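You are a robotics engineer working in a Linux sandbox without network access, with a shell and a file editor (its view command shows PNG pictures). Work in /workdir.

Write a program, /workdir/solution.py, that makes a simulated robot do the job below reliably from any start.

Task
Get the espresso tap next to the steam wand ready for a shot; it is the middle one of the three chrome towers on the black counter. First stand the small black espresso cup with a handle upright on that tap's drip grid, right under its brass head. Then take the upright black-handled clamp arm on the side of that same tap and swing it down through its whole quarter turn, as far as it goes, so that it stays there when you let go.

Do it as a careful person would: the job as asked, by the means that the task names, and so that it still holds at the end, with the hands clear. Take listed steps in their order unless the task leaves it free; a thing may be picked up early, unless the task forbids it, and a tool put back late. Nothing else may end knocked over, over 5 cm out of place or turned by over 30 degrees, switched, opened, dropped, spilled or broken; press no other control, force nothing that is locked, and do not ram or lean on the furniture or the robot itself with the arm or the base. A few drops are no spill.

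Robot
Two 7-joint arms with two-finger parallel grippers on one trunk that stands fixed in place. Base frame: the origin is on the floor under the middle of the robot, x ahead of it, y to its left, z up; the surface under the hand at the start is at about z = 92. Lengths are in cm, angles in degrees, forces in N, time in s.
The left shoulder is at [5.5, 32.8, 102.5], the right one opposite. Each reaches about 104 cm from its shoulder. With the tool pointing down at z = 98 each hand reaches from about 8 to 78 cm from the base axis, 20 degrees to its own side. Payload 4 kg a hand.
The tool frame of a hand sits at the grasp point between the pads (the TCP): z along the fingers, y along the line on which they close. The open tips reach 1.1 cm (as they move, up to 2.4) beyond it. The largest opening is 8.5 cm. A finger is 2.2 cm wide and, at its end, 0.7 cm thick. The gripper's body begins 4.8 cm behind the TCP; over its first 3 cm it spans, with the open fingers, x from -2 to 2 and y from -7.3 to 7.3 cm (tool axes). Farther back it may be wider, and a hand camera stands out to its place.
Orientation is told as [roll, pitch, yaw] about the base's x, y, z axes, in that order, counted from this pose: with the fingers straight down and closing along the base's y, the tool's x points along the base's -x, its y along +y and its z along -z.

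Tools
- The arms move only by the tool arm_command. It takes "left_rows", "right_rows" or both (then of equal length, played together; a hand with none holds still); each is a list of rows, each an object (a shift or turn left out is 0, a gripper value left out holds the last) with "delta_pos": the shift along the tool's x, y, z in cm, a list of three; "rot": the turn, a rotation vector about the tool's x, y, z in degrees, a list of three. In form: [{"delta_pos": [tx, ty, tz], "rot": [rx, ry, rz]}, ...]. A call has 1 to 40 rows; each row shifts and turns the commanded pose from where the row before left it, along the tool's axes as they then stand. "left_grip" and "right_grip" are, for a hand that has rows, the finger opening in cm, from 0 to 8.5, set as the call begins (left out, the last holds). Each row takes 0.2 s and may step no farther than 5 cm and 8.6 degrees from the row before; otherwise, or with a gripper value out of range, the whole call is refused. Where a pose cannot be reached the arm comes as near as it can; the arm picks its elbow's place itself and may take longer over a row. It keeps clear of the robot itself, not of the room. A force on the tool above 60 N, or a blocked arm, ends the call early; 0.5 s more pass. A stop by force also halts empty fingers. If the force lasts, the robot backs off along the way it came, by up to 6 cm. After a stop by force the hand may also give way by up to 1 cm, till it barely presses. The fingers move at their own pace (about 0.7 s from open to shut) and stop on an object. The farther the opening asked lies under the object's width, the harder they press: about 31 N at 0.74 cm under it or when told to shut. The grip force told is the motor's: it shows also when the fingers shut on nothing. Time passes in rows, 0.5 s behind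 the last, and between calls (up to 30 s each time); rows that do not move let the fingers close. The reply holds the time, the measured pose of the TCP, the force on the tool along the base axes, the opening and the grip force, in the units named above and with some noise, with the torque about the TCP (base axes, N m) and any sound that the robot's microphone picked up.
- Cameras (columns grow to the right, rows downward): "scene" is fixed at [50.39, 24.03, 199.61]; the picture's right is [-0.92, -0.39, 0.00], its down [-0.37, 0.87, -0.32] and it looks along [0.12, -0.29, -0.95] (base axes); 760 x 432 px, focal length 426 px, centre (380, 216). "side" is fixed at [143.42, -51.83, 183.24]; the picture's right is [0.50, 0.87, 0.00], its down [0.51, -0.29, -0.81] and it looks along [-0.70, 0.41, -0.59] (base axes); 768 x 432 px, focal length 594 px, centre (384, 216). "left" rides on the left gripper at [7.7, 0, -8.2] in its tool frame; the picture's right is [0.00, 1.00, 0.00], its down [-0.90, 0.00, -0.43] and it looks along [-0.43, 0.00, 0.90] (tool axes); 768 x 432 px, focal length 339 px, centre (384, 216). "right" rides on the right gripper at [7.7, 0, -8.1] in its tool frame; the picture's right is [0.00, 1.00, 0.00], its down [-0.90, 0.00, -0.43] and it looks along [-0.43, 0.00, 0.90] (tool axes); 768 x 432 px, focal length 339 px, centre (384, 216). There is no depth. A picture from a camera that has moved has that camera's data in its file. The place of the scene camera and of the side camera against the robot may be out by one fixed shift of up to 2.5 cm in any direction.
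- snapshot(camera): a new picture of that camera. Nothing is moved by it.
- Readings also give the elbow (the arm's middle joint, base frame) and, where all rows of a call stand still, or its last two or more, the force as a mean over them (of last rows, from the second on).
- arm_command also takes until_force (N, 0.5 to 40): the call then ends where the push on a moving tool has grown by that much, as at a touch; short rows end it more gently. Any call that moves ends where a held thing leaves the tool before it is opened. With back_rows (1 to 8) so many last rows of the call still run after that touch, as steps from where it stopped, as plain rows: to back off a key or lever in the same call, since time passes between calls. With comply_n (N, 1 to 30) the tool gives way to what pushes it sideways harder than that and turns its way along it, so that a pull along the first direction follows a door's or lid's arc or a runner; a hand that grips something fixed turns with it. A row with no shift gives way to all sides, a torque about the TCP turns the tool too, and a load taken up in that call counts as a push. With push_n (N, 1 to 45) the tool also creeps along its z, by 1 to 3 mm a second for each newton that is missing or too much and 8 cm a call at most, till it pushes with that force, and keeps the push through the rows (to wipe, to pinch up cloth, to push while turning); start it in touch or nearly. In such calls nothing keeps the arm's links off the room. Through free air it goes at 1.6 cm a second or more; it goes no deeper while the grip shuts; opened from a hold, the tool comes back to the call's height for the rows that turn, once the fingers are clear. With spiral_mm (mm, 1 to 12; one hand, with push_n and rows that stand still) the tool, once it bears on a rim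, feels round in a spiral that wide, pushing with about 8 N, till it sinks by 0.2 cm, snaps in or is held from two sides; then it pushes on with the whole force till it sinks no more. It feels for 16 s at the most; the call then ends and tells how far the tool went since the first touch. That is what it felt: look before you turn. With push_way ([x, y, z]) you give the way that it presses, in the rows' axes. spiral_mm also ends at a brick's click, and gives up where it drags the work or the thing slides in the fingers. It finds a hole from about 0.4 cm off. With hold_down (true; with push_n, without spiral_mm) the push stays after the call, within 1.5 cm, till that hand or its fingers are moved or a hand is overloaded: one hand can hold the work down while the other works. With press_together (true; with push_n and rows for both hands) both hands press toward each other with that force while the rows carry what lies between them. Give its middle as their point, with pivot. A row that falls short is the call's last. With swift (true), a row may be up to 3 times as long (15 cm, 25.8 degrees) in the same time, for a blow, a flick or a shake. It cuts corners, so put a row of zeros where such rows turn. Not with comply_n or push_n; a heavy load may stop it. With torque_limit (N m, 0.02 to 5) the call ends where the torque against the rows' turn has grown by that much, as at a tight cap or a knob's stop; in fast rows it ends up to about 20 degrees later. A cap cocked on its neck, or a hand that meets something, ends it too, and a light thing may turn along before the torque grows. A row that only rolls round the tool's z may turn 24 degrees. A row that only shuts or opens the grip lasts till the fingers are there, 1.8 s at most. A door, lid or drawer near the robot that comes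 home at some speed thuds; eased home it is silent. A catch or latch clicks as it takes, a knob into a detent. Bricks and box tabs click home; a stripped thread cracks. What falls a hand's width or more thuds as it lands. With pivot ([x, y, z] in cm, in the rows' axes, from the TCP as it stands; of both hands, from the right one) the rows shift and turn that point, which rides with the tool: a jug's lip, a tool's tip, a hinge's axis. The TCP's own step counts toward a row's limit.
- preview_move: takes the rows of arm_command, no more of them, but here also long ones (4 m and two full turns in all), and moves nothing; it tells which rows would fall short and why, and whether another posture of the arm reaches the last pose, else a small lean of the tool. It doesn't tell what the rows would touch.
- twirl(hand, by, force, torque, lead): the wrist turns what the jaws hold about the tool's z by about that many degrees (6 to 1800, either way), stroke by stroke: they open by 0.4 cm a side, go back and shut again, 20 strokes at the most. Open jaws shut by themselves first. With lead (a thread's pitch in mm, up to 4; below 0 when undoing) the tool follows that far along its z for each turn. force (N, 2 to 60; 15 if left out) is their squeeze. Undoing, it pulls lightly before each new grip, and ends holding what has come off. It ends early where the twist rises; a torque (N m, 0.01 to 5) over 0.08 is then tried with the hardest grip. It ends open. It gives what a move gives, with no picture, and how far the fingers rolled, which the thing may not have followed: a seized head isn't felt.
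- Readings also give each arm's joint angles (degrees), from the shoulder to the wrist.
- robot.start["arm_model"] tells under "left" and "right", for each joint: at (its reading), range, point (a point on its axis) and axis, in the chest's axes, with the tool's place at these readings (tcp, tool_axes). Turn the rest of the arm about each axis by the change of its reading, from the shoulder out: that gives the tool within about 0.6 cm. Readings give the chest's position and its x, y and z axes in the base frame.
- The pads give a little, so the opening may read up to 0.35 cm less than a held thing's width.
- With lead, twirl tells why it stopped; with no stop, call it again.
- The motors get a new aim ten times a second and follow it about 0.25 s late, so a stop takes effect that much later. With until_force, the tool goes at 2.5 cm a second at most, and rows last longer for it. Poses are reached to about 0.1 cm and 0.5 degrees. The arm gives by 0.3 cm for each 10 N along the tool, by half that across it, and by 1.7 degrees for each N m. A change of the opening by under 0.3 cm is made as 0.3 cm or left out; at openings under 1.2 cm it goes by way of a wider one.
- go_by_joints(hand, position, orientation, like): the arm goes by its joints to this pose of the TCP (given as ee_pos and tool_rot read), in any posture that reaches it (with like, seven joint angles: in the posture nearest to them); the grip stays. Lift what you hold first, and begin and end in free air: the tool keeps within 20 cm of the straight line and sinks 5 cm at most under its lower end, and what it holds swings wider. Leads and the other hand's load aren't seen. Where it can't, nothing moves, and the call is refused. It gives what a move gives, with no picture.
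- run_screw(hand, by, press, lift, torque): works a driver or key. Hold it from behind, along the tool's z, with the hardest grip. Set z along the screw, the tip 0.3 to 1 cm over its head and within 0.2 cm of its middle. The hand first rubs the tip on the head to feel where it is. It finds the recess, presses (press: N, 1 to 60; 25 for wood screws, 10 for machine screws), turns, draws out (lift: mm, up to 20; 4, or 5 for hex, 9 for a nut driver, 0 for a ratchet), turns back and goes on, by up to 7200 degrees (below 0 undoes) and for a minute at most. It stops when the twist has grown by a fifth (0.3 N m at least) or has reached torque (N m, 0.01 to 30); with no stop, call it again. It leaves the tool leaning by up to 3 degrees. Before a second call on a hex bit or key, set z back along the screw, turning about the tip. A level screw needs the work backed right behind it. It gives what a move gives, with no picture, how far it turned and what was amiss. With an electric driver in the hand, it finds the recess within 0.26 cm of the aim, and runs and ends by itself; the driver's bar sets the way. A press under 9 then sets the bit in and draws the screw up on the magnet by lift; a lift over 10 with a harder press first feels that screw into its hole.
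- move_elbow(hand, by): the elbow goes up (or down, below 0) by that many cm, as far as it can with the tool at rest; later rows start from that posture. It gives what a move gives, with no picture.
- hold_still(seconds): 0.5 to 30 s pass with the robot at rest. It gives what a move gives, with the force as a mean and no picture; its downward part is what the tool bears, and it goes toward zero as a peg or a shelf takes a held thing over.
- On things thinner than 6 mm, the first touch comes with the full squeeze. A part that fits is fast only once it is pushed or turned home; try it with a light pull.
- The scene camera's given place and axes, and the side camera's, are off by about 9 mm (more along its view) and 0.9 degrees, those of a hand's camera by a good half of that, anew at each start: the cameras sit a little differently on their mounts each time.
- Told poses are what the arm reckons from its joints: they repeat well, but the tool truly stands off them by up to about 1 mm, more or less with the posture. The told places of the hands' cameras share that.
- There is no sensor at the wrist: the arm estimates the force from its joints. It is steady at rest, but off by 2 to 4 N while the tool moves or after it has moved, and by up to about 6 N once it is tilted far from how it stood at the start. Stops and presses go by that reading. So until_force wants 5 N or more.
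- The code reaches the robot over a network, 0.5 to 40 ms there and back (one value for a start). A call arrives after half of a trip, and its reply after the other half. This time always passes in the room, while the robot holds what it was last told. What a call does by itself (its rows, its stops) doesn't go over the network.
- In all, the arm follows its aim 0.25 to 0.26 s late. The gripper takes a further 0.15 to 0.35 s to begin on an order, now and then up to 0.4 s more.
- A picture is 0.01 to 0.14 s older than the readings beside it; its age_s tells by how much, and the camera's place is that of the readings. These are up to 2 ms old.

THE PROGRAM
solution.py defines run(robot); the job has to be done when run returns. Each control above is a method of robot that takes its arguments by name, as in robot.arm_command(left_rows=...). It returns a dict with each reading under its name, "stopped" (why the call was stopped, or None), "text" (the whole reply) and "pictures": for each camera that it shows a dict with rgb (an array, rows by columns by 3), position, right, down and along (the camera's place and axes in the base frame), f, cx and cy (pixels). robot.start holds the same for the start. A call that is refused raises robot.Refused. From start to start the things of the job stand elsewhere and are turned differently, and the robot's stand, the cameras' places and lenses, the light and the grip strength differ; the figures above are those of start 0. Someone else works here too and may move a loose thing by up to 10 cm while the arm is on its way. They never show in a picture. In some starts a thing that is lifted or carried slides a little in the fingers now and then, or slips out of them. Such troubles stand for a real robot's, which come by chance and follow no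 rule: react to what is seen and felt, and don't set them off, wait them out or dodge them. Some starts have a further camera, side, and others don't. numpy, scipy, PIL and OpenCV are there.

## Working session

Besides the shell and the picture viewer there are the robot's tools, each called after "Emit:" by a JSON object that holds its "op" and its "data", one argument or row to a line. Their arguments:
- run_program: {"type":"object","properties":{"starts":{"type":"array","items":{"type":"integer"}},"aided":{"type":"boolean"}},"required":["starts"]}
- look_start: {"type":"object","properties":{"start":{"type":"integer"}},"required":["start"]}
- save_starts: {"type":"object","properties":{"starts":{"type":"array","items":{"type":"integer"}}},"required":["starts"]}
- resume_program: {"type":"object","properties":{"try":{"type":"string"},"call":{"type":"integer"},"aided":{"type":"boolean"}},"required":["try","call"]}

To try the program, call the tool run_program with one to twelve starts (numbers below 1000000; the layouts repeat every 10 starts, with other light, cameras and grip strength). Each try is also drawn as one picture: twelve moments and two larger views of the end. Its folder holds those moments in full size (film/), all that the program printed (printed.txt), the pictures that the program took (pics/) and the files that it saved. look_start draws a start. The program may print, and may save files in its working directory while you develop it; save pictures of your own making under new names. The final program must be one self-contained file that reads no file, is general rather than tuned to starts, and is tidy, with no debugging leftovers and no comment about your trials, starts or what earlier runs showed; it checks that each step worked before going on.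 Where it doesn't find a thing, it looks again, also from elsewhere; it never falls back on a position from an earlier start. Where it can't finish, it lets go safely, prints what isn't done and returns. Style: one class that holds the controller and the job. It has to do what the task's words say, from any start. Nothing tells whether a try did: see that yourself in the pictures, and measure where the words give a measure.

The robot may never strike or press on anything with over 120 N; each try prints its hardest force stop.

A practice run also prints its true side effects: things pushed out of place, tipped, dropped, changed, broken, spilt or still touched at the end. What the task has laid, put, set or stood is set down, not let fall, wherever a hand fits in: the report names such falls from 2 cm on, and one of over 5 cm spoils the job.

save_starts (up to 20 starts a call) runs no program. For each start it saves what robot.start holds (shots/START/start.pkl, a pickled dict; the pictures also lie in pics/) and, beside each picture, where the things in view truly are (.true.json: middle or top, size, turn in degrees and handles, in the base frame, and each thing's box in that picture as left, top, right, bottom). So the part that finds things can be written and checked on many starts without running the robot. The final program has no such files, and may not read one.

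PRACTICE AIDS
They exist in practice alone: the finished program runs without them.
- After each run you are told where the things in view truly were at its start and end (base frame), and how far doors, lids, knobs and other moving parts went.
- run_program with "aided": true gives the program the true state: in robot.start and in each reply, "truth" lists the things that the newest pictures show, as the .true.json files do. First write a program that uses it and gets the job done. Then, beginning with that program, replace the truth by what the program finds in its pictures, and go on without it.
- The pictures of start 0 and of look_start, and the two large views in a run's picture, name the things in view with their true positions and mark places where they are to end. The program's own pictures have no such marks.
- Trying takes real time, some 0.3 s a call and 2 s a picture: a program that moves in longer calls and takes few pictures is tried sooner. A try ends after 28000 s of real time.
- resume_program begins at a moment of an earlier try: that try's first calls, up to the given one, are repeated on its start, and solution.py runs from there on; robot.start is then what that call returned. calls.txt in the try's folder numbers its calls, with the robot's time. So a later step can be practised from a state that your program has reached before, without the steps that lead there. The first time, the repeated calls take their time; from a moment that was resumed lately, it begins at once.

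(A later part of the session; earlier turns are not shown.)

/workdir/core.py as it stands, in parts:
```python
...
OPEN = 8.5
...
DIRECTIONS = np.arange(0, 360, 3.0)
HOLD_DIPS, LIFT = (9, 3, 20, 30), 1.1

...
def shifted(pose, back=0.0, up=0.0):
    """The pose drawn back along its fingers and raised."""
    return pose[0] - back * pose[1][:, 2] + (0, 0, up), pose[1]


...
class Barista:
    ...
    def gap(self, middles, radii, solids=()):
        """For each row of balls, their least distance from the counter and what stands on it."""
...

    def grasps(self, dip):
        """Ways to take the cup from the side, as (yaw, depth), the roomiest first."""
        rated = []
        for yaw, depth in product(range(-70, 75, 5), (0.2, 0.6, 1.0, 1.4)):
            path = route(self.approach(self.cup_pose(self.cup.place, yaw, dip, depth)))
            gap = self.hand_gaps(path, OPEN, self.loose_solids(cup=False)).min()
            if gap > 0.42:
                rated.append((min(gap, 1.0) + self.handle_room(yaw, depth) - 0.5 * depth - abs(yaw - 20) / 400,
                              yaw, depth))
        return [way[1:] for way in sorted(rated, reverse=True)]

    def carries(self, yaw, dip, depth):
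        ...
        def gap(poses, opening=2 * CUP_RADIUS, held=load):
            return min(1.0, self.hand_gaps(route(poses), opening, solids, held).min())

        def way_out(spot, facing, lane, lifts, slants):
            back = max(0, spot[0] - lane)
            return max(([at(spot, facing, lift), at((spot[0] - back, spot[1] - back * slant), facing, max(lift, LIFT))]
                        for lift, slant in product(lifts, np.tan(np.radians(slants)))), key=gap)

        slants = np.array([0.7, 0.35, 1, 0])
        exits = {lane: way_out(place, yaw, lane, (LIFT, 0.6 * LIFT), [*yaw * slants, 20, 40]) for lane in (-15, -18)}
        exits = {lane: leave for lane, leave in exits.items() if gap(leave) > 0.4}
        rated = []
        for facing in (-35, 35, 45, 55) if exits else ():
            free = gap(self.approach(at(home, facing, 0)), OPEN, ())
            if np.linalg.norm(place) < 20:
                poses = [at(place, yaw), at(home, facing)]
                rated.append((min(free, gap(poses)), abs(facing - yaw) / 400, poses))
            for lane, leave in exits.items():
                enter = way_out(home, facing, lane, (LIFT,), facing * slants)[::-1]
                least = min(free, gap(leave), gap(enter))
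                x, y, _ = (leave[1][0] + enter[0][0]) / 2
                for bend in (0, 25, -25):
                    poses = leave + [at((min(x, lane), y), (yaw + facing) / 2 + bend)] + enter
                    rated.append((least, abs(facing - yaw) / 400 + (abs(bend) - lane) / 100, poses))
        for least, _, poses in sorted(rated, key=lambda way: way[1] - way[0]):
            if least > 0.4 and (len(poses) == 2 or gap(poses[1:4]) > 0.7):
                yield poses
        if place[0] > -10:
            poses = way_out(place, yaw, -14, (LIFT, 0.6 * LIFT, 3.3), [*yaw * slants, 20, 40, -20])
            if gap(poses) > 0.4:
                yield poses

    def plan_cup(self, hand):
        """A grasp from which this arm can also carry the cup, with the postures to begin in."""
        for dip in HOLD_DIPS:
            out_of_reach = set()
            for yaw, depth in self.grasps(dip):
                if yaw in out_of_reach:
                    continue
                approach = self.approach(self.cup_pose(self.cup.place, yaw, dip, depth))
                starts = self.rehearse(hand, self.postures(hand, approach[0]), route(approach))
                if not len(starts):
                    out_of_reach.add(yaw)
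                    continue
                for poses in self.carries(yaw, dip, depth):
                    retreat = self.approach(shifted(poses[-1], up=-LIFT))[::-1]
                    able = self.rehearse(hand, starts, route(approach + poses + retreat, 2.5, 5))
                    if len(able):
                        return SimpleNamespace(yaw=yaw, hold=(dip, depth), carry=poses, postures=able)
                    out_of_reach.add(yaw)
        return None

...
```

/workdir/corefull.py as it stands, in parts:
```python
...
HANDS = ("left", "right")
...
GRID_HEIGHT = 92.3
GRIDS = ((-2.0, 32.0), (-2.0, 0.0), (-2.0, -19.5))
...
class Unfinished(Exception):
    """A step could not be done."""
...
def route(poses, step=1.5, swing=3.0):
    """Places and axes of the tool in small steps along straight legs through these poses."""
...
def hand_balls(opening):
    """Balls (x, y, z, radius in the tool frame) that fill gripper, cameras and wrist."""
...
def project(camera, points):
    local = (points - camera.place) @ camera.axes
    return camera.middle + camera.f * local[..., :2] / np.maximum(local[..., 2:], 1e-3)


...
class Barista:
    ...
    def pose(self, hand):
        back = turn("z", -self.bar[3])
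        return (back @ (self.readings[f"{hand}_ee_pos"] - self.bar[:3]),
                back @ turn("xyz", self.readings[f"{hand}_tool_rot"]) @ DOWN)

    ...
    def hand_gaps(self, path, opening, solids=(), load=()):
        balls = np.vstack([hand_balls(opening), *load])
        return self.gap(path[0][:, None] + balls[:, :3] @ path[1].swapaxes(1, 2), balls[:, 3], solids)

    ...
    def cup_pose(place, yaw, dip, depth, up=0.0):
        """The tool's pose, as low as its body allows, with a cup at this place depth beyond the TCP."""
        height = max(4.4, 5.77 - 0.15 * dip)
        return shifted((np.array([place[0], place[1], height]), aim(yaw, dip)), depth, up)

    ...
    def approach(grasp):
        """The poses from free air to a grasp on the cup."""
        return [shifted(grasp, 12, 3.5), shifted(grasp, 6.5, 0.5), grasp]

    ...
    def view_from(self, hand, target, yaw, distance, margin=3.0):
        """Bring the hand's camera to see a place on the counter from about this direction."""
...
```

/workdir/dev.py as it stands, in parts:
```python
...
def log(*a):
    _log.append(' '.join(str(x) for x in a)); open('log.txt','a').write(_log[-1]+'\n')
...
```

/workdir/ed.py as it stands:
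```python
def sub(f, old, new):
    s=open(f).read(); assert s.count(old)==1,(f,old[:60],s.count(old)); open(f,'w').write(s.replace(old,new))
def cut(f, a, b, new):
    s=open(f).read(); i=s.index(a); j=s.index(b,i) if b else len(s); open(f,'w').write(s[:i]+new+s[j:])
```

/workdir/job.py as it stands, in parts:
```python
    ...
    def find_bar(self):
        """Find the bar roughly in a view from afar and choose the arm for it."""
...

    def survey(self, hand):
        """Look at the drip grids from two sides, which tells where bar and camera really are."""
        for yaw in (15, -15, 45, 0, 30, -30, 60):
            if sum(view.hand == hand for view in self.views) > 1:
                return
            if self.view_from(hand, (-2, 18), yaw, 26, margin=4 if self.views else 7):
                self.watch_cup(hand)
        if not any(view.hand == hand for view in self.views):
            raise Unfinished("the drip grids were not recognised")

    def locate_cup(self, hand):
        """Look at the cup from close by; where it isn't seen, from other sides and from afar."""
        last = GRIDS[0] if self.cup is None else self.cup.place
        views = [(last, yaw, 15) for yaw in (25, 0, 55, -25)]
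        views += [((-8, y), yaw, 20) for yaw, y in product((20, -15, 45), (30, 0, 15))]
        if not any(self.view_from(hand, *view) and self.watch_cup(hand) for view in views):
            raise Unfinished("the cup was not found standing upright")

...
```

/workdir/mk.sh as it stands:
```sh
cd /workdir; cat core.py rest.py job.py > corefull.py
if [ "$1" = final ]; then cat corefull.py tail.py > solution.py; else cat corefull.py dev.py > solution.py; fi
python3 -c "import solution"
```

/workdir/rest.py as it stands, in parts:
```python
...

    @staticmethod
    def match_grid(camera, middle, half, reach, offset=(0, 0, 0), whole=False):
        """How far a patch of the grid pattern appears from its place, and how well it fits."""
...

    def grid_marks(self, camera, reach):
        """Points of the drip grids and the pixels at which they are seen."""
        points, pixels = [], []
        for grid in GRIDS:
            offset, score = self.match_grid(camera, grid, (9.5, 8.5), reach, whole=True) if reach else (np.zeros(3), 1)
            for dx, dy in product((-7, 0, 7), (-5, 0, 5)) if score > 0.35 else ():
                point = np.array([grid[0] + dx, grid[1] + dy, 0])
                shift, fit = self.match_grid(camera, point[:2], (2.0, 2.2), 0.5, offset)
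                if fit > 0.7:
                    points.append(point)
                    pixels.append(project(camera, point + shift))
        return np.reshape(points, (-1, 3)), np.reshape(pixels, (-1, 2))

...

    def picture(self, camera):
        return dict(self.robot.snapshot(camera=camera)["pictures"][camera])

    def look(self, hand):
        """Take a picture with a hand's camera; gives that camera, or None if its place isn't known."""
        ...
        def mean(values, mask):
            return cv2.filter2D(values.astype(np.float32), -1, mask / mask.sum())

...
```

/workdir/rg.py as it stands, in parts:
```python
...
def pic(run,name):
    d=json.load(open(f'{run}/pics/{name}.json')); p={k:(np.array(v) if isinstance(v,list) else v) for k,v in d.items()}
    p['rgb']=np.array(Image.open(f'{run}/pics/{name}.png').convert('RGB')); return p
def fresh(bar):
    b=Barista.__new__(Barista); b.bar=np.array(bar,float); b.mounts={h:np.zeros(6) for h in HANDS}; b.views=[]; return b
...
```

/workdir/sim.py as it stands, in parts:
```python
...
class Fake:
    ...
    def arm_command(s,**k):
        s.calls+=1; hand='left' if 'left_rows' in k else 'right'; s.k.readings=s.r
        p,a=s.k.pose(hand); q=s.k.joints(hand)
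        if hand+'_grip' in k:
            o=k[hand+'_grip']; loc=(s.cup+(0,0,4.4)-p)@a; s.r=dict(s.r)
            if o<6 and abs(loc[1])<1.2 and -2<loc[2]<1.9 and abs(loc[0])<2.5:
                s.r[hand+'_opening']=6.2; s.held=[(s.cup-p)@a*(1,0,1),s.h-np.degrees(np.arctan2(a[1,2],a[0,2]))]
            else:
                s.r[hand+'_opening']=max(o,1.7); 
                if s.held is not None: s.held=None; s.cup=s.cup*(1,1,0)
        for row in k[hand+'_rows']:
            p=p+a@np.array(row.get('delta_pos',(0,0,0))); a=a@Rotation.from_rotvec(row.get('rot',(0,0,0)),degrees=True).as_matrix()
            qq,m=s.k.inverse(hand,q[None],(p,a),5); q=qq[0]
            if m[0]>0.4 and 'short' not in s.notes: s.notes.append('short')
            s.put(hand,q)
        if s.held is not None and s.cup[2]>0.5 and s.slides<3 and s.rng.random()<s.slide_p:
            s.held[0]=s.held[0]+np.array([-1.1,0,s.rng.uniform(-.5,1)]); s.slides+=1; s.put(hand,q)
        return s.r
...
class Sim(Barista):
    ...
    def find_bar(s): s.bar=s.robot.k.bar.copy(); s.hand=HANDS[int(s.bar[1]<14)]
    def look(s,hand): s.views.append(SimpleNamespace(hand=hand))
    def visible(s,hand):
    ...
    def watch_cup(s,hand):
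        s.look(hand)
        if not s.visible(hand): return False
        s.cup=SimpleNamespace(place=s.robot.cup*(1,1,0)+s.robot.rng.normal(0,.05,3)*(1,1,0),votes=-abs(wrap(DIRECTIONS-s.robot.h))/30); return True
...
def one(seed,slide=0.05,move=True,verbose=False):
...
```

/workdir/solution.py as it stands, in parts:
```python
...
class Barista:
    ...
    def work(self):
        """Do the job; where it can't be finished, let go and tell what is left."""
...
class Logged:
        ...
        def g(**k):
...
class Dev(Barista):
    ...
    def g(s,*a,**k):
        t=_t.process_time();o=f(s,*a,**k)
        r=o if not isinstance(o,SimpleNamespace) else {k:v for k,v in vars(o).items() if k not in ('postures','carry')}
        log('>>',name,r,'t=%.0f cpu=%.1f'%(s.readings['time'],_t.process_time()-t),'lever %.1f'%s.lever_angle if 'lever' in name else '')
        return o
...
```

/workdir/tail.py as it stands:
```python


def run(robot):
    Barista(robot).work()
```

View /workdir/v/a.png

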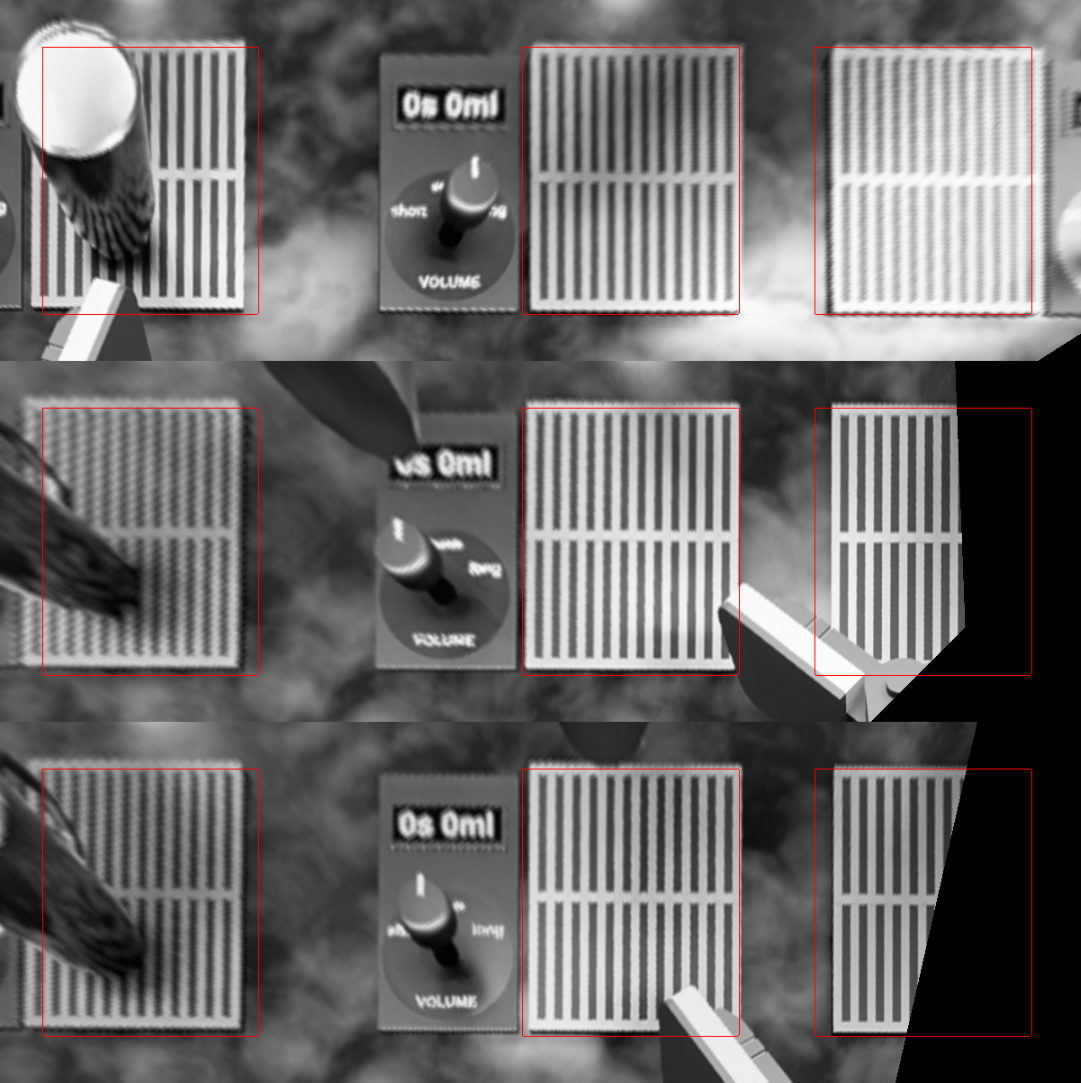

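```bash
cd /workdir; python3 - <<'EOF'
from ed import *
cut('rest.py','    def grid_marks(self','    def picture(self','''    def grid_marks(self, camera, grids=GRIDS, offset=(0, 0, 0)):
        """Points of the drip grids, the pixels at which they are seen, and how well all of them fit."""
        marks = SimpleNamespace(points=[], pixels=[], score=0.0)
        for grid, dx, dy in product(grids, (-7, 0, 7), (-5, 0, 5)):
            point = np.array([grid[0] + dx, grid[1] + dy, 0])
            shift, fit = self.match_grid(camera, point[:2], (2.0, 2.2), 0.5, offset)
            if fit > 0.7:
                marks.points.append(point)
                marks.pixels.append(project(camera, point + shift))
                marks.score += fit - 0.6
        return marks

    def adjust(self, hand, picture, marks):
        """Fit the bar's place, both cameras' mounts and each view's own small error to old and new marks."""
        new = SimpleNamespace(hand=hand, picture=picture, own=np.zeros(6), **vars(marks))
        views = self.views[:3] + self.views[3:][-5:] + [new]

        def unpack(values):
            return values[:4], dict(zip(HANDS, values[4:16].reshape(2, 6))), values[16:].reshape(-1, 6)

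        def errors(values):
            bar, mounts, own = unpack(values)
            seen = [project(self.camera(view.picture, mounts[view.hand] + extra, bar), view.points) - view.pixels
                    for view, extra in zip(views, own)]
            return np.concatenate([(bar[2:3] - GRID_HEIGHT) / 0.2, values[4:16] / 0.6, values[16:] / 0.1,
                                   np.concatenate(seen).ravel() / 0.3])

        guess = np.concatenate([self.bar, *self.mounts.values(), *(view.own for view in views)])
        fit = least_squares(errors, guess, loss="soft_l1", f_scale=2.0, max_nfev=25, ftol=1e-4)
        bar, mounts, own = unpack(fit.x)
        pixel_error = 0.3 * np.sqrt(np.mean(fit.fun[-2 * len(marks.points):] ** 2))
        return SimpleNamespace(
            bar=bar, mounts=mounts, views=views, own=own, camera=self.camera(picture, mounts[hand] + own[-1], bar),
            sound=pixel_error < 0.8 and abs(mounts[hand]).max() < 3 and abs(own[-1]).max() < 0.5)

    def register(self, hand, picture):
        """The true camera of a hand's picture, from the grids in it; refines bar and mount."""
        known = sum(view.hand == hand for view in self.views)
        camera = self.camera(picture, self.mounts[hand])
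        guesses = [camera] if known else []
        # A partly covered grid may match a rib too far, so each guess is judged by all three grids.
        for grid in GRIDS if known < 2 else ():
            offset, score = self.match_grid(camera, grid, (9.5, 8.5), 3 if self.views else 8, whole=True)
            marks = self.grid_marks(camera, [grid], offset)
            if score > 0.35 and len(marks.points) > 3:
                guesses.append(self.adjust(hand, picture, marks).camera)
        marks = max(map(self.grid_marks, guesses), key=lambda found: found.score, default=None)
        if marks and len(marks.points) > (3 if known > 1 else 8):
            fit = self.adjust(hand, picture, marks)
            if fit.sound:
                self.bar, self.mounts = fit.bar, fit.mounts
                self.views.append(fit.views[-1])
                for view, own in zip(fit.views, fit.own):
                    view.own = own
                return fit.camera
        return camera if known else None

''')
sub('job.py','''            if sum(view.hand == hand for view in self.views) > 1:
                return
''','''            if sum(view.hand == hand and len(view.points) > 10 for view in self.views) > 1:
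                return
''')
EOF
sh mk.sh; cat > rg2.py <<'EOF'
from rg import *
from multiprocessing import Pool
import time,os
L=[(73,-8.5),(73,21.5),(78,-23.5),(78,6.5),(68,-23.5),(68,46.5),(73,31.5),(73,31.5),(78,26.5),(73,-38.5)]
def test(a):
    run,seed,sig=a; rng=np.random.default_rng(seed); lay=int(run.split('start')[1])%10
    names=[os.path.basename(f)[:-4] for f in sorted(glob.glob(run+'/pics/*.png')) if not os.path.basename(f).startswith('000')]
    hand=names[0].split('_')[1]; names=[n for n in names if n.endswith(hand)][:6]
    b=fresh([L[lay][0]+rng.normal(0,1.5),L[lay][1]+rng.normal(0,1.5),92.3,rng.choice([-2,0,0,2])]); m=rng.normal(0,sig,6)
    out=[]; t=time.process_time()
    for n in names:
        p=pic(run,n); A=np.column_stack([p['right'],p['down'],p['along']]); p['position']=p['position']+A@m[:3]
        A=A@Rotation.from_rotvec(m[3:],degrees=True).as_matrix(); p['right'],p['down'],p['along']=A.T
        b.picture=lambda h,p=p:p; k=len(b.views); b.look(hand)
        out.append(len(b.views[-1].points) if len(b.views)>k else 0)
    e=b.bar-(*L[lay],92.3,0)
    return f"{run[5:]} {out} err {e} mount {b.mounts[hand]+m} cpu {time.process_time()-t:.1f}", np.abs(e[:2]).max()>0.3 or abs(e[3])>0.4 or out[0]==0
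if __name__=='__main__':
    runs=[r for r in sorted(glob.glob('runs/0*')) if r[5:8]>=sys.argv[1] and r[5:8]!='010' and os.path.exists(r+'/log.txt')]
    n,sig=int(sys.argv[2]),float(sys.argv[3])
    res=Pool(2).map(test,[(r,i*100+j,sig) for j,r in enumerate(runs) for i in range(n)],1)
    for l,bad in res:
        if bad or n==1: print(l)
    print(len(res),sum(r[1] for r in res))
EOF
export OMP_NUM_THREADS=1 OPENBLAS_NUM_THREADS=1; time python3 rg2.py 009 1 0
```

```text
009_start10 [18, 23, 5, 4, 0, 0] err [ 0.42  0.15 -0.02  0.46] mount [-0.35  0.25 -0.88 -0.46  0.34  0.02] cpu 1.8
009_start11 [22, 14, 6, 0, 0, 0] err [-0.07 -0.   -0.02 -0.02] mount [-0.22 -0.13 -0.13  0.48 -0.23  0.06] cpu 1.9
009_start16 [23, 13, 10, 23, 19, 11] err [-0.07  0.03  0.05  0.21] mount [ 0.05  0.33  0.27  0.3  -0.41  0.  ] cpu 1.9
009_start17 [24, 19, 24, 7, 4, 4] err [-0.09 -0.01  0.08 -0.  ] mount [ 0.    0.26  1.26 -0.03 -0.47  0.26] cpu 2.1
011_start11 [22, 14, 6, 0, 0, 0] err [-0.08  0.01 -0.02 -0.03] mount [-0.23 -0.14 -0.13  0.48 -0.21  0.05] cpu 1.7
011_start12 [14, 23, 7, 4, 4, 8] err [-0.08 -0.27  0.01 -0.07] mount [-0.39 -0.28  0.54 -0.39  0.28 -0.57] cpu 1.8
011_start13 [19, 16, 8, 5, 4, 0] err [-0.3  -0.29  0.06 -0.07] mount [-0.    0.28  0.75  0.09 -0.67  0.51] cpu 1.7
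012_start20 [15, 23, 5, 5, 9, 10] err [0.2  0.02 0.11 0.18] mount [ 0.08  0.22  0.51 -0.16  0.   -0.27] cpu 1.9
012_start21 [23, 16, 4, 0, 0, 0] err [-0.04  0.04 -0.02 -0.03] mount [ 0.13 -0.32  0.11  0.03  0.24 -0.4 ] cpu 1.9
012_start24 [23, 13, 6, 4, 0, 0] err [-0.08  0.05  0.01  0.11] mount [ 0.48  0.21 -0.21  0.02 -0.26  0.35] cpu 2.0
012_start25 [17, 25, 5, 4, 0, 0] err [ 0.16 -0.15  0.    0.05] mount [-0.03  0.33 -0.49 -0.44 -0.32 -0.01] cpu 1.8
012_start28 [22, 17, 20, 17, 21, 12] err [-0.05  0.03  0.07 -0.18] mount [ 0.08  0.11  1.32 -0.01  0.1  -0.12] cpu 2.0
012_start29 [23, 14, 5, 4, 0, 0] err [-0.03  0.02  0.01 -0.05] mount [ 0.19  0.28 -0.23 -0.17  0.34 -0.55] cpu 1.7
13 2
real	0m13.078s
user	0m22.331s
sys	0m2.216s
```

```bash
cd /workdir; python3 - <<'EOF'
from ed import *
cut('job.py','    def survey(self','    def locate_cup','''    def survey(self, hand):
        """Look at the drip grids from two sides, which tells where bar and camera really are."""
        sides = []
        for yaw, y in ((15, 18), (-15, 18), (45, 18), (0, 0), (-15, 0), (45, 0), (0, 18), (30, 18), (60, 18)):
            known = len(self.views)
            if self.view_from(hand, (-2, y), yaw, 26, margin=4 if known else 7):
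                self.watch_cup(hand)
            if len(self.views) > known:
                sides.append(yaw)
                if np.ptp(sides) >= 30:
                    return
        if not sides:
            raise Unfinished("the drip grids were not recognised")

''')
sub('sim.py',"def look(s,hand): s.views.append(SimpleNamespace(hand=hand))","def look(s,hand): s.views.append(SimpleNamespace(hand=hand,pose=s.pose(hand)))")
EOF
sh mk.sh; cat > t8.py <<'EOF'
from sim import *
for lay in range(10):
  for other in (0,1):
    if other and lay not in (0,3): continue
    r=Fake(lay,np.random.default_rng(0),0); b=Sim(r); b.find_bar()
    if other: b.hand='left'
    b.survey(b.hand)
    print(lay,b.hand,[(v.pose[0].round().tolist(),round(np.degrees(np.arctan2(v.pose[1][1,2],v.pose[1][0,2])))) for v in b.views],'hops',r.hops)
EOF
python3 t8.py; export OMP_NUM_THREADS=1 OPENBLAS_NUM_THREADS=1; time python3 rg2.py 009 8 0.4 | cut -c1-150
```

```text
0 right [([-27.0, 11.0, 14.0], 15), ([-28.0, 21.0, 10.0], -7)] hops 5
0 left [([-27.0, 11.0, 14.0], 15), ([-28.0, -0.0, 10.0], 0), ([-27.0, 7.0, 10.0], -15)] hops 8
1 left [([-27.0, 25.0, 18.0], -15), ([-23.0, -3.0, 10.0], 45)] hops 13
2 right [([-24.0, 12.0, 18.0], 15), ([-27.0, 25.0, 10.0], -15)] hops 6
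3 right [([-26.0, 8.0, 18.0], 23), ([-23.0, -3.0, 10.0], 45)] hops 7
3 left [([-27.0, 11.0, 14.0], 15), ([-26.0, 28.0, 18.0], -23)] hops 8
4 right [([-25.0, 15.0, 18.0], 7), ([-27.0, 25.0, 10.0], -15)] hops 7
5 left [([-28.0, 15.0, 14.0], 7), ([-27.0, 25.0, 10.0], -15)] hops 5
6 left [([-27.0, 25.0, 14.0], -15), ([-23.0, -3.0, 10.0], 45)] hops 11
7 left [([-27.0, 25.0, 14.0], -15), ([-23.0, -3.0, 10.0], 45)] hops 11
8 left [([-27.0, 25.0, 14.0], -15), ([-23.0, -3.0, 10.0], 45)] hops 10
9 right [([-27.0, 25.0, 14.0], -15), ([-23.0, -3.0, 10.0], 45)] hops 11
009_start10 [18, 23, 5, 4, 0, 0] err [ 0.42  0.15 -0.01  0.45] mount [-0.35  0.23 -0.89 -0.45  0.35  0.02] cpu 1.9
009_start10 [18, 23, 5, 4, 0, 0] err [ 0.39  0.11 -0.    0.39] mount [-0.33  0.24 -0.91 -0.46  0.4   0.06] cpu 1.9
009_start10 [18, 23, 0, 0, 0, 0] err [ 0.64  0.07 -0.06  1.34] mount [ 0.25  0.28 -0.93 -0.44 -0.32 -0.48] cpu 1.6
009_start10 [18, 23, 4, 4, 0, 0] err [ 0.43  0.15 -0.01  0.47] mount [-0.34  0.25 -0.89 -0.47  0.32  0.  ] cpu 1.8
009_start10 [18, 23, 0, 0, 0, 0] err [0.77 0.14 0.01 1.43] mount [ 0.25  0.17 -0.9  -0.41 -0.41 -0.54] cpu 1.7
009_start10 [18, 23, 0, 0, 0, 0] err [ 0.42 -0.06 -0.07  1.  ] mount [ 0.18  0.36 -1.04 -0.44 -0.04 -0.29] cpu 1.7
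009_start10 [18, 23, 5, 4, 0, 0] err [ 0.37  0.08 -0.04  0.38] mount [-0.31  0.29 -0.91 -0.46  0.41  0.07] cpu 1.6
009_start16 [0, 13, 10, 23, 19, 11] err [-0.05  0.03  0.08  0.23] mount [ 0.05  0.31  0.27  0.31 -0.43 -0.02] cpu 2.5
009_start17 [0, 0, 0, 0, 0, 0] err [ 0.65 -0.15  0.   -2.  ] mount [ 0.14 -0.09 -0.09  0.42 -0.47  0.27] cpu 5.1
011_start11 [22, 14, 0, 0, 0, 0] err [ 0.16  0.02 -0.01  0.95] mount [ 0.4  -0.13 -0.18  0.56 -1.03 -0.55] cpu 1.8
011_start12 [14, 23, 7, 4, 4, 8] err [-0.12 -0.3  -0.02 -0.1 ] mount [-0.37 -0.25  0.53 -0.4   0.3  -0.55] cpu 1.8
011_start12 [14, 23, 7, 4, 4, 8] err [-0.13 -0.3  -0.01 -0.16] mount [-0.39 -0.27  0.54 -0.39  0.35 -0.52] cpu 1.7
011_start13 [19, 16, 7, 5, 4, 0] err [-0.2  -0.37  0.05 -0.05] mount [ 0.13  0.31  0.77  0.09 -0.68  0.5 ] cpu 1.5
011_start13 [19, 16, 8, 5, 4, 0] err [-0.5  -0.29  0.02 -0.1 ] mount [-0.15  0.43  0.67  0.11 -0.63  0.53] cpu 1.5
011_start13 [19, 16, 8, 5, 4, 0] err [-0.33 -0.25  0.04 -0.06] mount [-0.05  0.29  0.76  0.08 -0.68  0.51] cpu 1.5
011_start13 [19, 16, 8, 5, 4, 0] err [-0.27 -0.32  0.03 -0.09] mount [ 0.04  0.3   0.77  0.07 -0.66  0.52] cpu 2.2
011_start13 [19, 16, 8, 5, 4, 0] err [-0.31 -0.3   0.05 -0.09] mount [-0.01  0.31  0.75  0.1  -0.65  0.52] cpu 2.1
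012_start20 [0, 0, 0, 0, 0, 10] err [0.5  0.26 0.11 0.64] mount [-0.01  0.01  0.71  0.11 -0.23 -0.69] cpu 7.9
012_start20 [15, 23, 0, 0, 6, 10] err [0.39 0.03 0.1  0.35] mount [ 0.17  0.11  0.6  -0.14 -0.06 -0.42] cpu 2.0
012_start21 [0, 0, 0, 0, 0, 0] err [ 4.39  0.08  0.   -2.  ] mount [-0.47  0.27  0.44 -0.76 -0.1   0.28] cpu 7.2
012_start21 [0, 16, 0, 0, 0, 0] err [-0.23 -0.13 -0.06 -0.84] mount [-0.2  -0.24  0.12 -0.04  0.74  0.1 ] cpu 3.2
012_start25 [17, 25, 5, 4, 0, 0] err [ 0.31 -0.11 -0.02  0.21] mount [ 0.01  0.29 -0.41 -0.46 -0.45 -0.11] cpu 2.1
012_start28 [0, 0, 0, 0, 0, 0] err [-1.84 -0.04  0.    2.  ] mount [ 0.15  0.24 -0.7   0.36  0.42 -0.93] cpu 7.7
012_start28 [0, 0, 0, 0, 0, 0] err [-0.83 -0.98  0.    0.  ] mount [-0.04 -0.48 -0.18  0.76  0.03  0.4 ] cpu 7.0
012_start28 [22, 17, 20, 17, 21, 12] err [-0.11  0.03  0.04 -0.47] mount [-0.11  0.11  1.36 -0.01  0.34  0.05] cpu 2.3
104 25
real	1m50.941s
user	3m15.201s
sys	0m23.847s
```

```bash
cd /workdir; python3 - <<'EOF'
from ed import *
cut('rest.py','    def register(self','    @staticmethod\n    def fit_lining','''    def first_guesses(self, hand, picture):
        """Cameras that fit one grid each; a partly covered grid may match some ribs too far."""
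        def matches(camera):
            return [self.match_grid(camera, grid, (9.5, 8.5), 4 if self.views else 8, whole=True) for grid in GRIDS]

        changes = product((0, -0.7, 0.7, -1.4, 1.4), (0,) if self.views else np.arange(-6, 6.1, 1.5))
        camera = max((self.camera(picture, self.mounts[hand], self.bar + (0, 0, *change)) for change in changes),
                     key=lambda tried: sum(score for _, score in matches(tried)))
        for grid, (offset, score) in zip(GRIDS, matches(camera)):
            marks = self.grid_marks(camera, [grid], offset)
            if score > 0.35 and len(marks.points) > 3:
                yield self.adjust(hand, picture, marks).camera

    def picture(self, camera):
        return dict(self.robot.snapshot(camera=camera)["pictures"][camera])

    def look(self, hand):
        """Take a picture and refine bar and mount by the grids in it; gives its true camera, if known."""
        picture = self.picture(hand)
        known = sum(view.hand == hand for view in self.views)
        camera = self.camera(picture, self.mounts[hand]) if known else None
        guesses = [camera] if known else []
        guesses += self.first_guesses(hand, picture) if known < 3 else []
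        marks = max(map(self.grid_marks, guesses), key=lambda found: found.score, default=None)
        if marks and len(marks.points) > (3 if known > 2 else 8):
            fit = self.adjust(hand, picture, marks)
            if fit.sound:
                camera, self.bar, self.mounts = fit.camera, fit.bar, fit.mounts
                self.views.append(fit.views[-1])
                for view, own in zip(fit.views, fit.own):
                    view.own = own
        return camera

''')
cut('job.py','    def survey(self','    def locate_cup','''    def survey(self, hand):
        """Look at the drip grids from three sides, which tells where bar and camera really are."""
        for yaw, y in ((15, 18), (-15, 18), (45, 18), (0, 0), (-15, 0), (45, 0), (0, 18), (30, 18), (60, 18)):
            known = sum(view.hand == hand for view in self.views)
            if known < 3 and self.view_from(hand, (-2, y), yaw, 26, margin=4 if self.views else 7):
                self.watch_cup(hand)
        if not any(view.hand == hand for view in self.views):
            raise Unfinished("the drip grids were not recognised")

''')
EOF
sh mk.sh; python3 t8.py; export OMP_NUM_THREADS=1 OPENBLAS_NUM_THREADS=1; time python3 rg2.py 009 8 0.4 | grep -E "\[0,|^[0-9]+ [0-9]+$" | cut -c1-150
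```

```text
0 right [([-27.0, 11.0, 14.0], 15), ([-28.0, 21.0, 10.0], -7), ([-20.0, -6.0, 10.0], 53)] hops 12
0 left [([-27.0, 11.0, 14.0], 15), ([-28.0, -0.0, 10.0], 0), ([-27.0, 7.0, 10.0], -15)] hops 8
1 left [([-27.0, 25.0, 18.0], -15), ([-23.0, -3.0, 10.0], 45), ([-25.0, -3.0, 18.0], 8)] hops 14
2 right [([-24.0, 12.0, 18.0], 15), ([-27.0, 25.0, 10.0], -15), ([-23.0, -3.0, 10.0], 45)] hops 12
3 right [([-26.0, 8.0, 18.0], 23), ([-23.0, -3.0, 10.0], 45), ([-28.0, 0.0, 10.0], 0)] hops 11
3 left [([-27.0, 11.0, 14.0], 15), ([-26.0, 28.0, 18.0], -23), ([-26.0, -0.0, 10.0], 37)] hops 13
4 right [([-25.0, 15.0, 18.0], 7), ([-27.0, 25.0, 10.0], -15), ([-23.0, -3.0, 18.0], 45)] hops 14
5 left [([-28.0, 15.0, 14.0], 7), ([-27.0, 25.0, 10.0], -15), ([-20.0, -6.0, 10.0], 53)] hops 13
6 left [([-27.0, 25.0, 14.0], -15), ([-23.0, -3.0, 10.0], 45), ([-26.0, 10.0, 14.0], -23)] hops 19
7 left [([-27.0, 25.0, 14.0], -15), ([-23.0, -3.0, 10.0], 45), ([-26.0, 10.0, 14.0], -23)] hops 19
8 left [([-27.0, 25.0, 14.0], -15), ([-23.0, -3.0, 10.0], 45), ([-25.0, -3.0, 18.0], 8)] hops 11
9 right [([-27.0, 25.0, 14.0], -15), ([-23.0, -3.0, 10.0], 45), ([-23.0, 9.0, 18.0], -23)] hops 16
104 44
real	5m0.325s
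user	8m20.733s
sys	1m28.584s
```

```bash
cd /workdir; cat > t9.py <<'EOF'
from sim import *
r=Fake(1,np.random.default_rng(0),0); b=Sim(r); b.find_bar()
def worst(path,op):
    balls=hand_balls(op); mid=path[0][:,None]+balls[:,:3]@path[1].swapaxes(1,2)
    S=b.solids; low,high,ro=S[:,0:6:2],S[:,1:6:2],S[:,6]
    out=np.maximum(low-mid[...,None,:],mid[...,None,:]-high).clip(0)
    d=np.hypot((np.hypot(out[...,0],out[...,1])-ro).clip(0),out[...,2])-balls[:,3][None,:,None]
    i,j,k=np.unravel_index(d.argmin(),d.shape); return i,balls[j].round(1).tolist(),S[k].tolist()
for p in [(6.4,42.2),(5.6,37.7),(6.1,34.3),(6.3,35.9),(5,37.7),(1.4,47.2),(6.3,39),(5.3,40.3),(5.3,33.6),(4.3,42.3),(4,44.2),(7.5,37),(6.5,43.7)]:
    line=f'{p}'
    for depth in (1.4,2.0,2.6):
        best=max((b.hand_gaps(route(b.approach(b.cup_pose(p,y,d,depth))),8.5).min()-1e-4*abs(y),y,d) for y in range(-70,75,5) for d in (3,9,15,20,30,40))
        line+=f' | {best[0]:.2f} y{best[1]} d{best[2]}'
        if depth==1.4: w=worst(route(b.approach(b.cup_pose(p,best[1],best[2],depth))),8.5)
    print(line,w)
EOF
python3 t9.py
```

```text
(6.4, 42.2) | 0.33 y-5 d20 | 0.38 y-5 d20 | 0.33 y-5 d20 (np.int64(10), [-4.5, 0.0, -9.0, 0.8], [-5.8, -5.8, 44.0, 44.0, 0.0, 2.6, 1.6])
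(5.6, 37.7) | 0.29 y-25 d20 | 0.46 y0 d3 | 0.89 y5 d3 (np.int64(0), [0.0, 0.0, -29.8, 3.8], [-50.0, 40.0, 59.0, 200.0, 0.0, 75.0, 0.0])
(6.1, 34.3) | 0.44 y10 d3 | 0.65 y10 d3 | 0.93 y10 d3 (np.int64(10), [7.0, -0.7, -9.6, 0.8], [-4.6, 3.9, 34.2, 37.1, 11.7, 12.3, 0.0])
(6.3, 35.9) | 0.23 y-25 d15 | 0.47 y20 d3 | 0.72 y20 d3 (np.int64(9), [-4.2, -1.7, -9.0, 0.8], [-5.8, -5.8, 44.0, 44.0, 0.0, 2.6, 1.6])
(5, 37.7) | 0.45 y0 d3 | 0.90 y5 d3 | 0.93 y5 d3 (np.int64(10), [7.0, 0.7, -9.6, 0.8], [-4.6, 3.9, 34.2, 37.1, 11.7, 12.3, 0.0])
(1.4, 47.2) | 0.44 y45 d3 | 0.86 y45 d3 | 0.93 y45 d3 (np.int64(10), [0.6, -4.8, 0.5, 0.6], [-24.0, 5.0, 51.0, 58.0, 0.0, 9.0, 0.0])
(6.3, 39) | 0.35 y-20 d20 | 0.30 y-20 d20 | 0.44 y-15 d20 (np.int64(5), [-0.8, -6.3, -7.5, 0.8], [-24.0, 5.0, 51.0, 58.0, 0.0, 9.0, 0.0])
(5.3, 40.3) | 0.40 y-20 d30 | 0.54 y-10 d20 | 0.77 y-10 d20 (np.int64(6), [0.8, 6.6, -4.0, 0.8], [-4.6, 3.9, 34.2, 37.1, 11.7, 12.3, 0.0])
(5.3, 33.6) | 0.70 y10 d3 | 0.90 y5 d3 | 0.93 y0 d3 (np.int64(10), [7.0, 0.7, -9.6, 0.8], [-4.6, 3.9, 26.9, 29.8, 11.7, 12.3, 0.0])
(4.3, 42.3) | 0.43 y0 d20 | 0.79 y0 d20 | 1.16 y0 d20 (np.int64(10), [-4.5, 0.0, -9.0, 0.8], [-5.8, -5.8, 44.0, 44.0, 0.0, 2.6, 1.6])
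(4, 44.2) | 0.33 y10 d20 | 0.56 y30 d3 | 0.81 y30 d3 (np.int64(10), [0.8, -6.6, -4.0, 0.8], [-24.0, 5.0, 51.0, 58.0, 0.0, 9.0, 0.0])
(7.5, 37) | 0.23 y-20 d15 | 0.29 y-20 d15 | 0.38 y-20 d15 (np.int64(1), [0.6, 4.8, 0.5, 0.6], [-4.6, 3.9, 34.2, 37.1, 11.7, 12.3, 0.0])
(6.5, 43.7) | 0.17 y5 d20 | 0.08 y5 d20 | 0.29 y5 d20 (np.int64(3), [1.3, 5.0, -3.5, 0.7], [-4.6, 3.9, 34.2, 37.1, 11.7, 12.3, 0.0])
```

```bash
cd /workdir; python3 - <<'EOF'
from ed import *
sub('core.py',"HOLD_DIPS, LIFT = (9, 3, 20, 30), 1.1","HOLD_DIPS = (9, 3, 20, 15, 30)\nFULL_HOLDS, TIP_HOLDS = (0.2, 0.6, 1.0, 1.4), (1.9, 2.4)  # how far beyond the TCP the cup's axis lies\nLIFT = 1.1")
sub('core.py',"def grasps(self, dip):","def grasps(self, dip, depths):")
sub('core.py',"product(range(-70, 75, 5), (0.2, 0.6, 1.0, 1.4))","product(range(-70, 75, 5), depths)")
sub('core.py',"            if gap > 0.42:","            if gap > (0.42 if depth in FULL_HOLDS else 0.3):")
sub('core.py',"for facing in (-35, 35, 45, 55) if exits else ():","for facing in (-35, 35, 45, 55) if exits and depth in FULL_HOLDS else ():")
sub('core.py','''        if place[0] > -10:
            poses = way_out(place, yaw, -14, (LIFT, 0.6 * LIFT, 3.3), [*yaw * slants, 20, 40, -20])
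            if gap(poses) > 0.4:
                yield poses
''','''        for lane in (-14, place[0] - 3.5, place[0] - 2)[depth in TIP_HOLDS:] if place[0] > -10 else ():
            poses = way_out(place, yaw, lane, (LIFT, 0.6 * LIFT, 3.3), [*yaw * slants, 20, 40, -20])
            if gap(poses) > 0.3:
                yield poses
''')
sub('core.py','''        for dip in HOLD_DIPS:
            out_of_reach = set()
            for yaw, depth in self.grasps(dip):''','''        for depths, dip in product((FULL_HOLDS, TIP_HOLDS), HOLD_DIPS):
            out_of_reach = set()
            for yaw, depth in self.grasps(dip, depths):''')
sub('sim.py',"-2<loc[2]<1.9","-2<loc[2]<2.9")
EOF
sh mk.sh; cat > t10.py <<'EOF'
from sim import *
from multiprocessing import Pool
def j(s):
    ok,line,r=one(s,0,1); return ('OK ' if ok else 'NO ')+line[:100]
if __name__=='__main__':
    for l in Pool(2).map(j,[1010,1021,1041,1044,1054,1060,1070,1071,1081,1089,1091,1099,1121,1122,1137,1140,1141,1150,1160,1177,1181,1191,1199],1): print(l)
EOF
export OMP_NUM_THREADS=1 OPENBLAS_NUM_THREADS=1; time python3 t10.py
```

```text
NO 1010 r to [ 6.4 42.2] h-107 end [ 6.4 42.2] slides 0 calls 20 hops 19 gap 0.92 [] cpu 4 here. Reason
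OK 1021 l to [ 5.6 37.7] h-142 end [-0.  0.] slides 0 calls 79 hops 29 gap 0.29 [] cpu 5 
OK 1041 l to [ 6.1 34.3] h-142 end [-0.  0.] slides 0 calls 78 hops 29 gap 0.32 [] cpu 6 
OK 1044 r to [ 6.3 35.9] h173 end [-0.  0.] slides 0 calls 79 hops 30 gap 0.32 [] cpu 5 
OK 1054 r to [ 5.9 36.6] h173 end [ 0. -0.] slides 0 calls 78 hops 29 gap 0.32 [] cpu 5 
OK 1060 r to [ 5.  37.7] h-107 end [-0. -0.] slides 0 calls 81 hops 27 gap 0.30 [] cpu 5 
NO 1070 r to [ 6.9 42.6] h-107 end [ 6.9 42.6] slides 0 calls 20 hops 19 gap 0.78 [] cpu 4 here. Reason
OK 1071 l to [ 1.4 47.2] h-142 end [-0.1  0.1] slides 0 calls 97 hops 32 gap 0.03 [] cpu 5 
OK 1081 l to [ 5.6 35.6] h-142 end [-0.  0.] slides 0 calls 79 hops 30 gap 0.27 [] cpu 5 
NO 1089 r to [ 6.3 39. ] h48 end [ 6.3 39. ] slides 0 calls 20 hops 20 gap 3.35 [] cpu 4 here. Reason: 
OK 1091 l to [ 5.3 40.3] h-142 end [-0.  0.] slides 0 calls 83 hops 32 gap 0.32 [] cpu 7 
OK 1099 r to [ 5.9 36.5] h48 end [-0.  0.] slides 0 calls 81 hops 32 gap 0.25 [] cpu 5 
NO 1121 l to [ 6.6 43.7] h-142 end [ 6.6 43.7] slides 0 calls 18 hops 18 gap 3.91 [] cpu 5 here. Reason
OK 1122 r to [ 5.3 33.6] h27 end [-0.1 -0.1] slides 0 calls 78 hops 26 gap 0.23 [] cpu 3 
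NO 1137 l to [ 7.3 38.3] h97 end [ 7.3 38.3] slides 0 calls 25 hops 25 gap 3.43 [] cpu 4 here. Reason: 
OK 1140 r to [ 4.3 42.3] h-107 end [0. 0.] slides 0 calls 92 hops 28 gap 0.29 [] cpu 6 
OK 1141 l to [ 4.  44.2] h-142 end [-0.1 -0.1] slides 0 calls 99 hops 29 gap -0.31 [] cpu 5 
NO 1150 r to [ 7.6 36.5] h-107 end [ 7.6 36.5] slides 0 calls 20 hops 19 gap 0.93 [] cpu 4 here. Reason
OK 1160 r to [ 4.3 44. ] h-107 end [-0. -0.] slides 0 calls 88 hops 33 gap 0.10 [] cpu 5 
OK 1177 l to [ 5.2 37.8] h97 end [0. 0.] slides 0 calls 86 hops 31 gap 0.32 [] cpu 5 
NO 1181 l to [ 6.3 43.4] h-142 end [ 6.3 43.4] slides 0 calls 18 hops 18 gap 3.86 [] cpu 5 here. Reason
NO 1191 l to [ 6.5 43.7] h-142 end [ 6.5 43.7] slides 0 calls 18 hops 18 gap 3.91 [] cpu 4 here. Reason
OK 1199 r to [ 5.5 32.9] h48 end [ 0. -0.] slides 0 calls 80 hops 31 gap 0.23 [] cpu 4 
real	0m55.975s
user	1m46.598s
sys	0m0.844s
```

```bash
cd /workdir; python3 - <<'EOF'
from ed import *
sub('core.py','''            if gap(poses) > 0.3:
                yield poses
''','''            standing = np.r_[poses[1][0][:2], tcp[2]], axes
            poses.append(shifted(standing, up=LIFT))
            if min(gap(poses), gap(self.approach(standing), OPEN, ())) > 0.3:
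                yield poses
''')
EOF
sh mk.sh; export OMP_NUM_THREADS=1 OPENBLAS_NUM_THREADS=1; python3 t10.py | cut -c1-90 | awk '{print $1,$2,$(NF-3),$(NF-2)}' | tr '\n' ';'
cat >> solution.py <<'EOF'

class Trial(Dev):
    first=True
    def plan_cup(s,hand):
        if s.first:
            s.first=False; key=(round(s.bar[0]),round(s.bar[1]*2)/2); lay={(78,-23.5):2,(68,-23.5):4,(78,26.5):8,(68,46.5):5,(73,31.5):6}[min([(78,-23.5),(68,-23.5),(78,26.5),(68,46.5),(73,31.5)],key=lambda k:np.hypot(k[0]-s.bar[0],k[1]-s.bar[1]))]
            dip,depths,yaws={2:(20,(2.4,),None),4:(3,(1.4,),None),8:(30,(1.0,),None),5:(3,(2.4,),None),6:(9,(0.6,),(25,))}[lay]
            real=s.grasps
            s.grasps=lambda d,ds:[g for g in real(dip,depths) if yaws is None or g[0] in yaws] if d==dip else []
            p=super().plan_cup(hand); del s.grasps
            if p: return p
        return super().plan_cup(hand)
    def swing_lever(s): raise Unfinished('trial ends here')
def run(robot): Trial(Logged(robot)).work()
EOF
```

```text
NO 1010 0.92 [];OK 1021 0.29 [];OK 1041 0.32 [];OK 1044 0.32 [];OK 1054 0.32 [];OK 1060 0.30 [];NO 1070 0.78 [];NO 1071 0.27 [];OK 1081 0.27 [];NO 1089 [] cpu;OK 1091 0.32 [];OK 1099 0.25 [];NO 1121 3.91 [];OK 1122 0.23 [];NO 1137 [] cpu;OK 1140 0.21 [];OK 1141 -0.13 [];NO 1150 0.93 [];OK 1160 0.10 [];OK 1177 0.32 [];NO 1181 3.86 [];NO 1191 3.91 [];OK 1199 0.23 [];
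```

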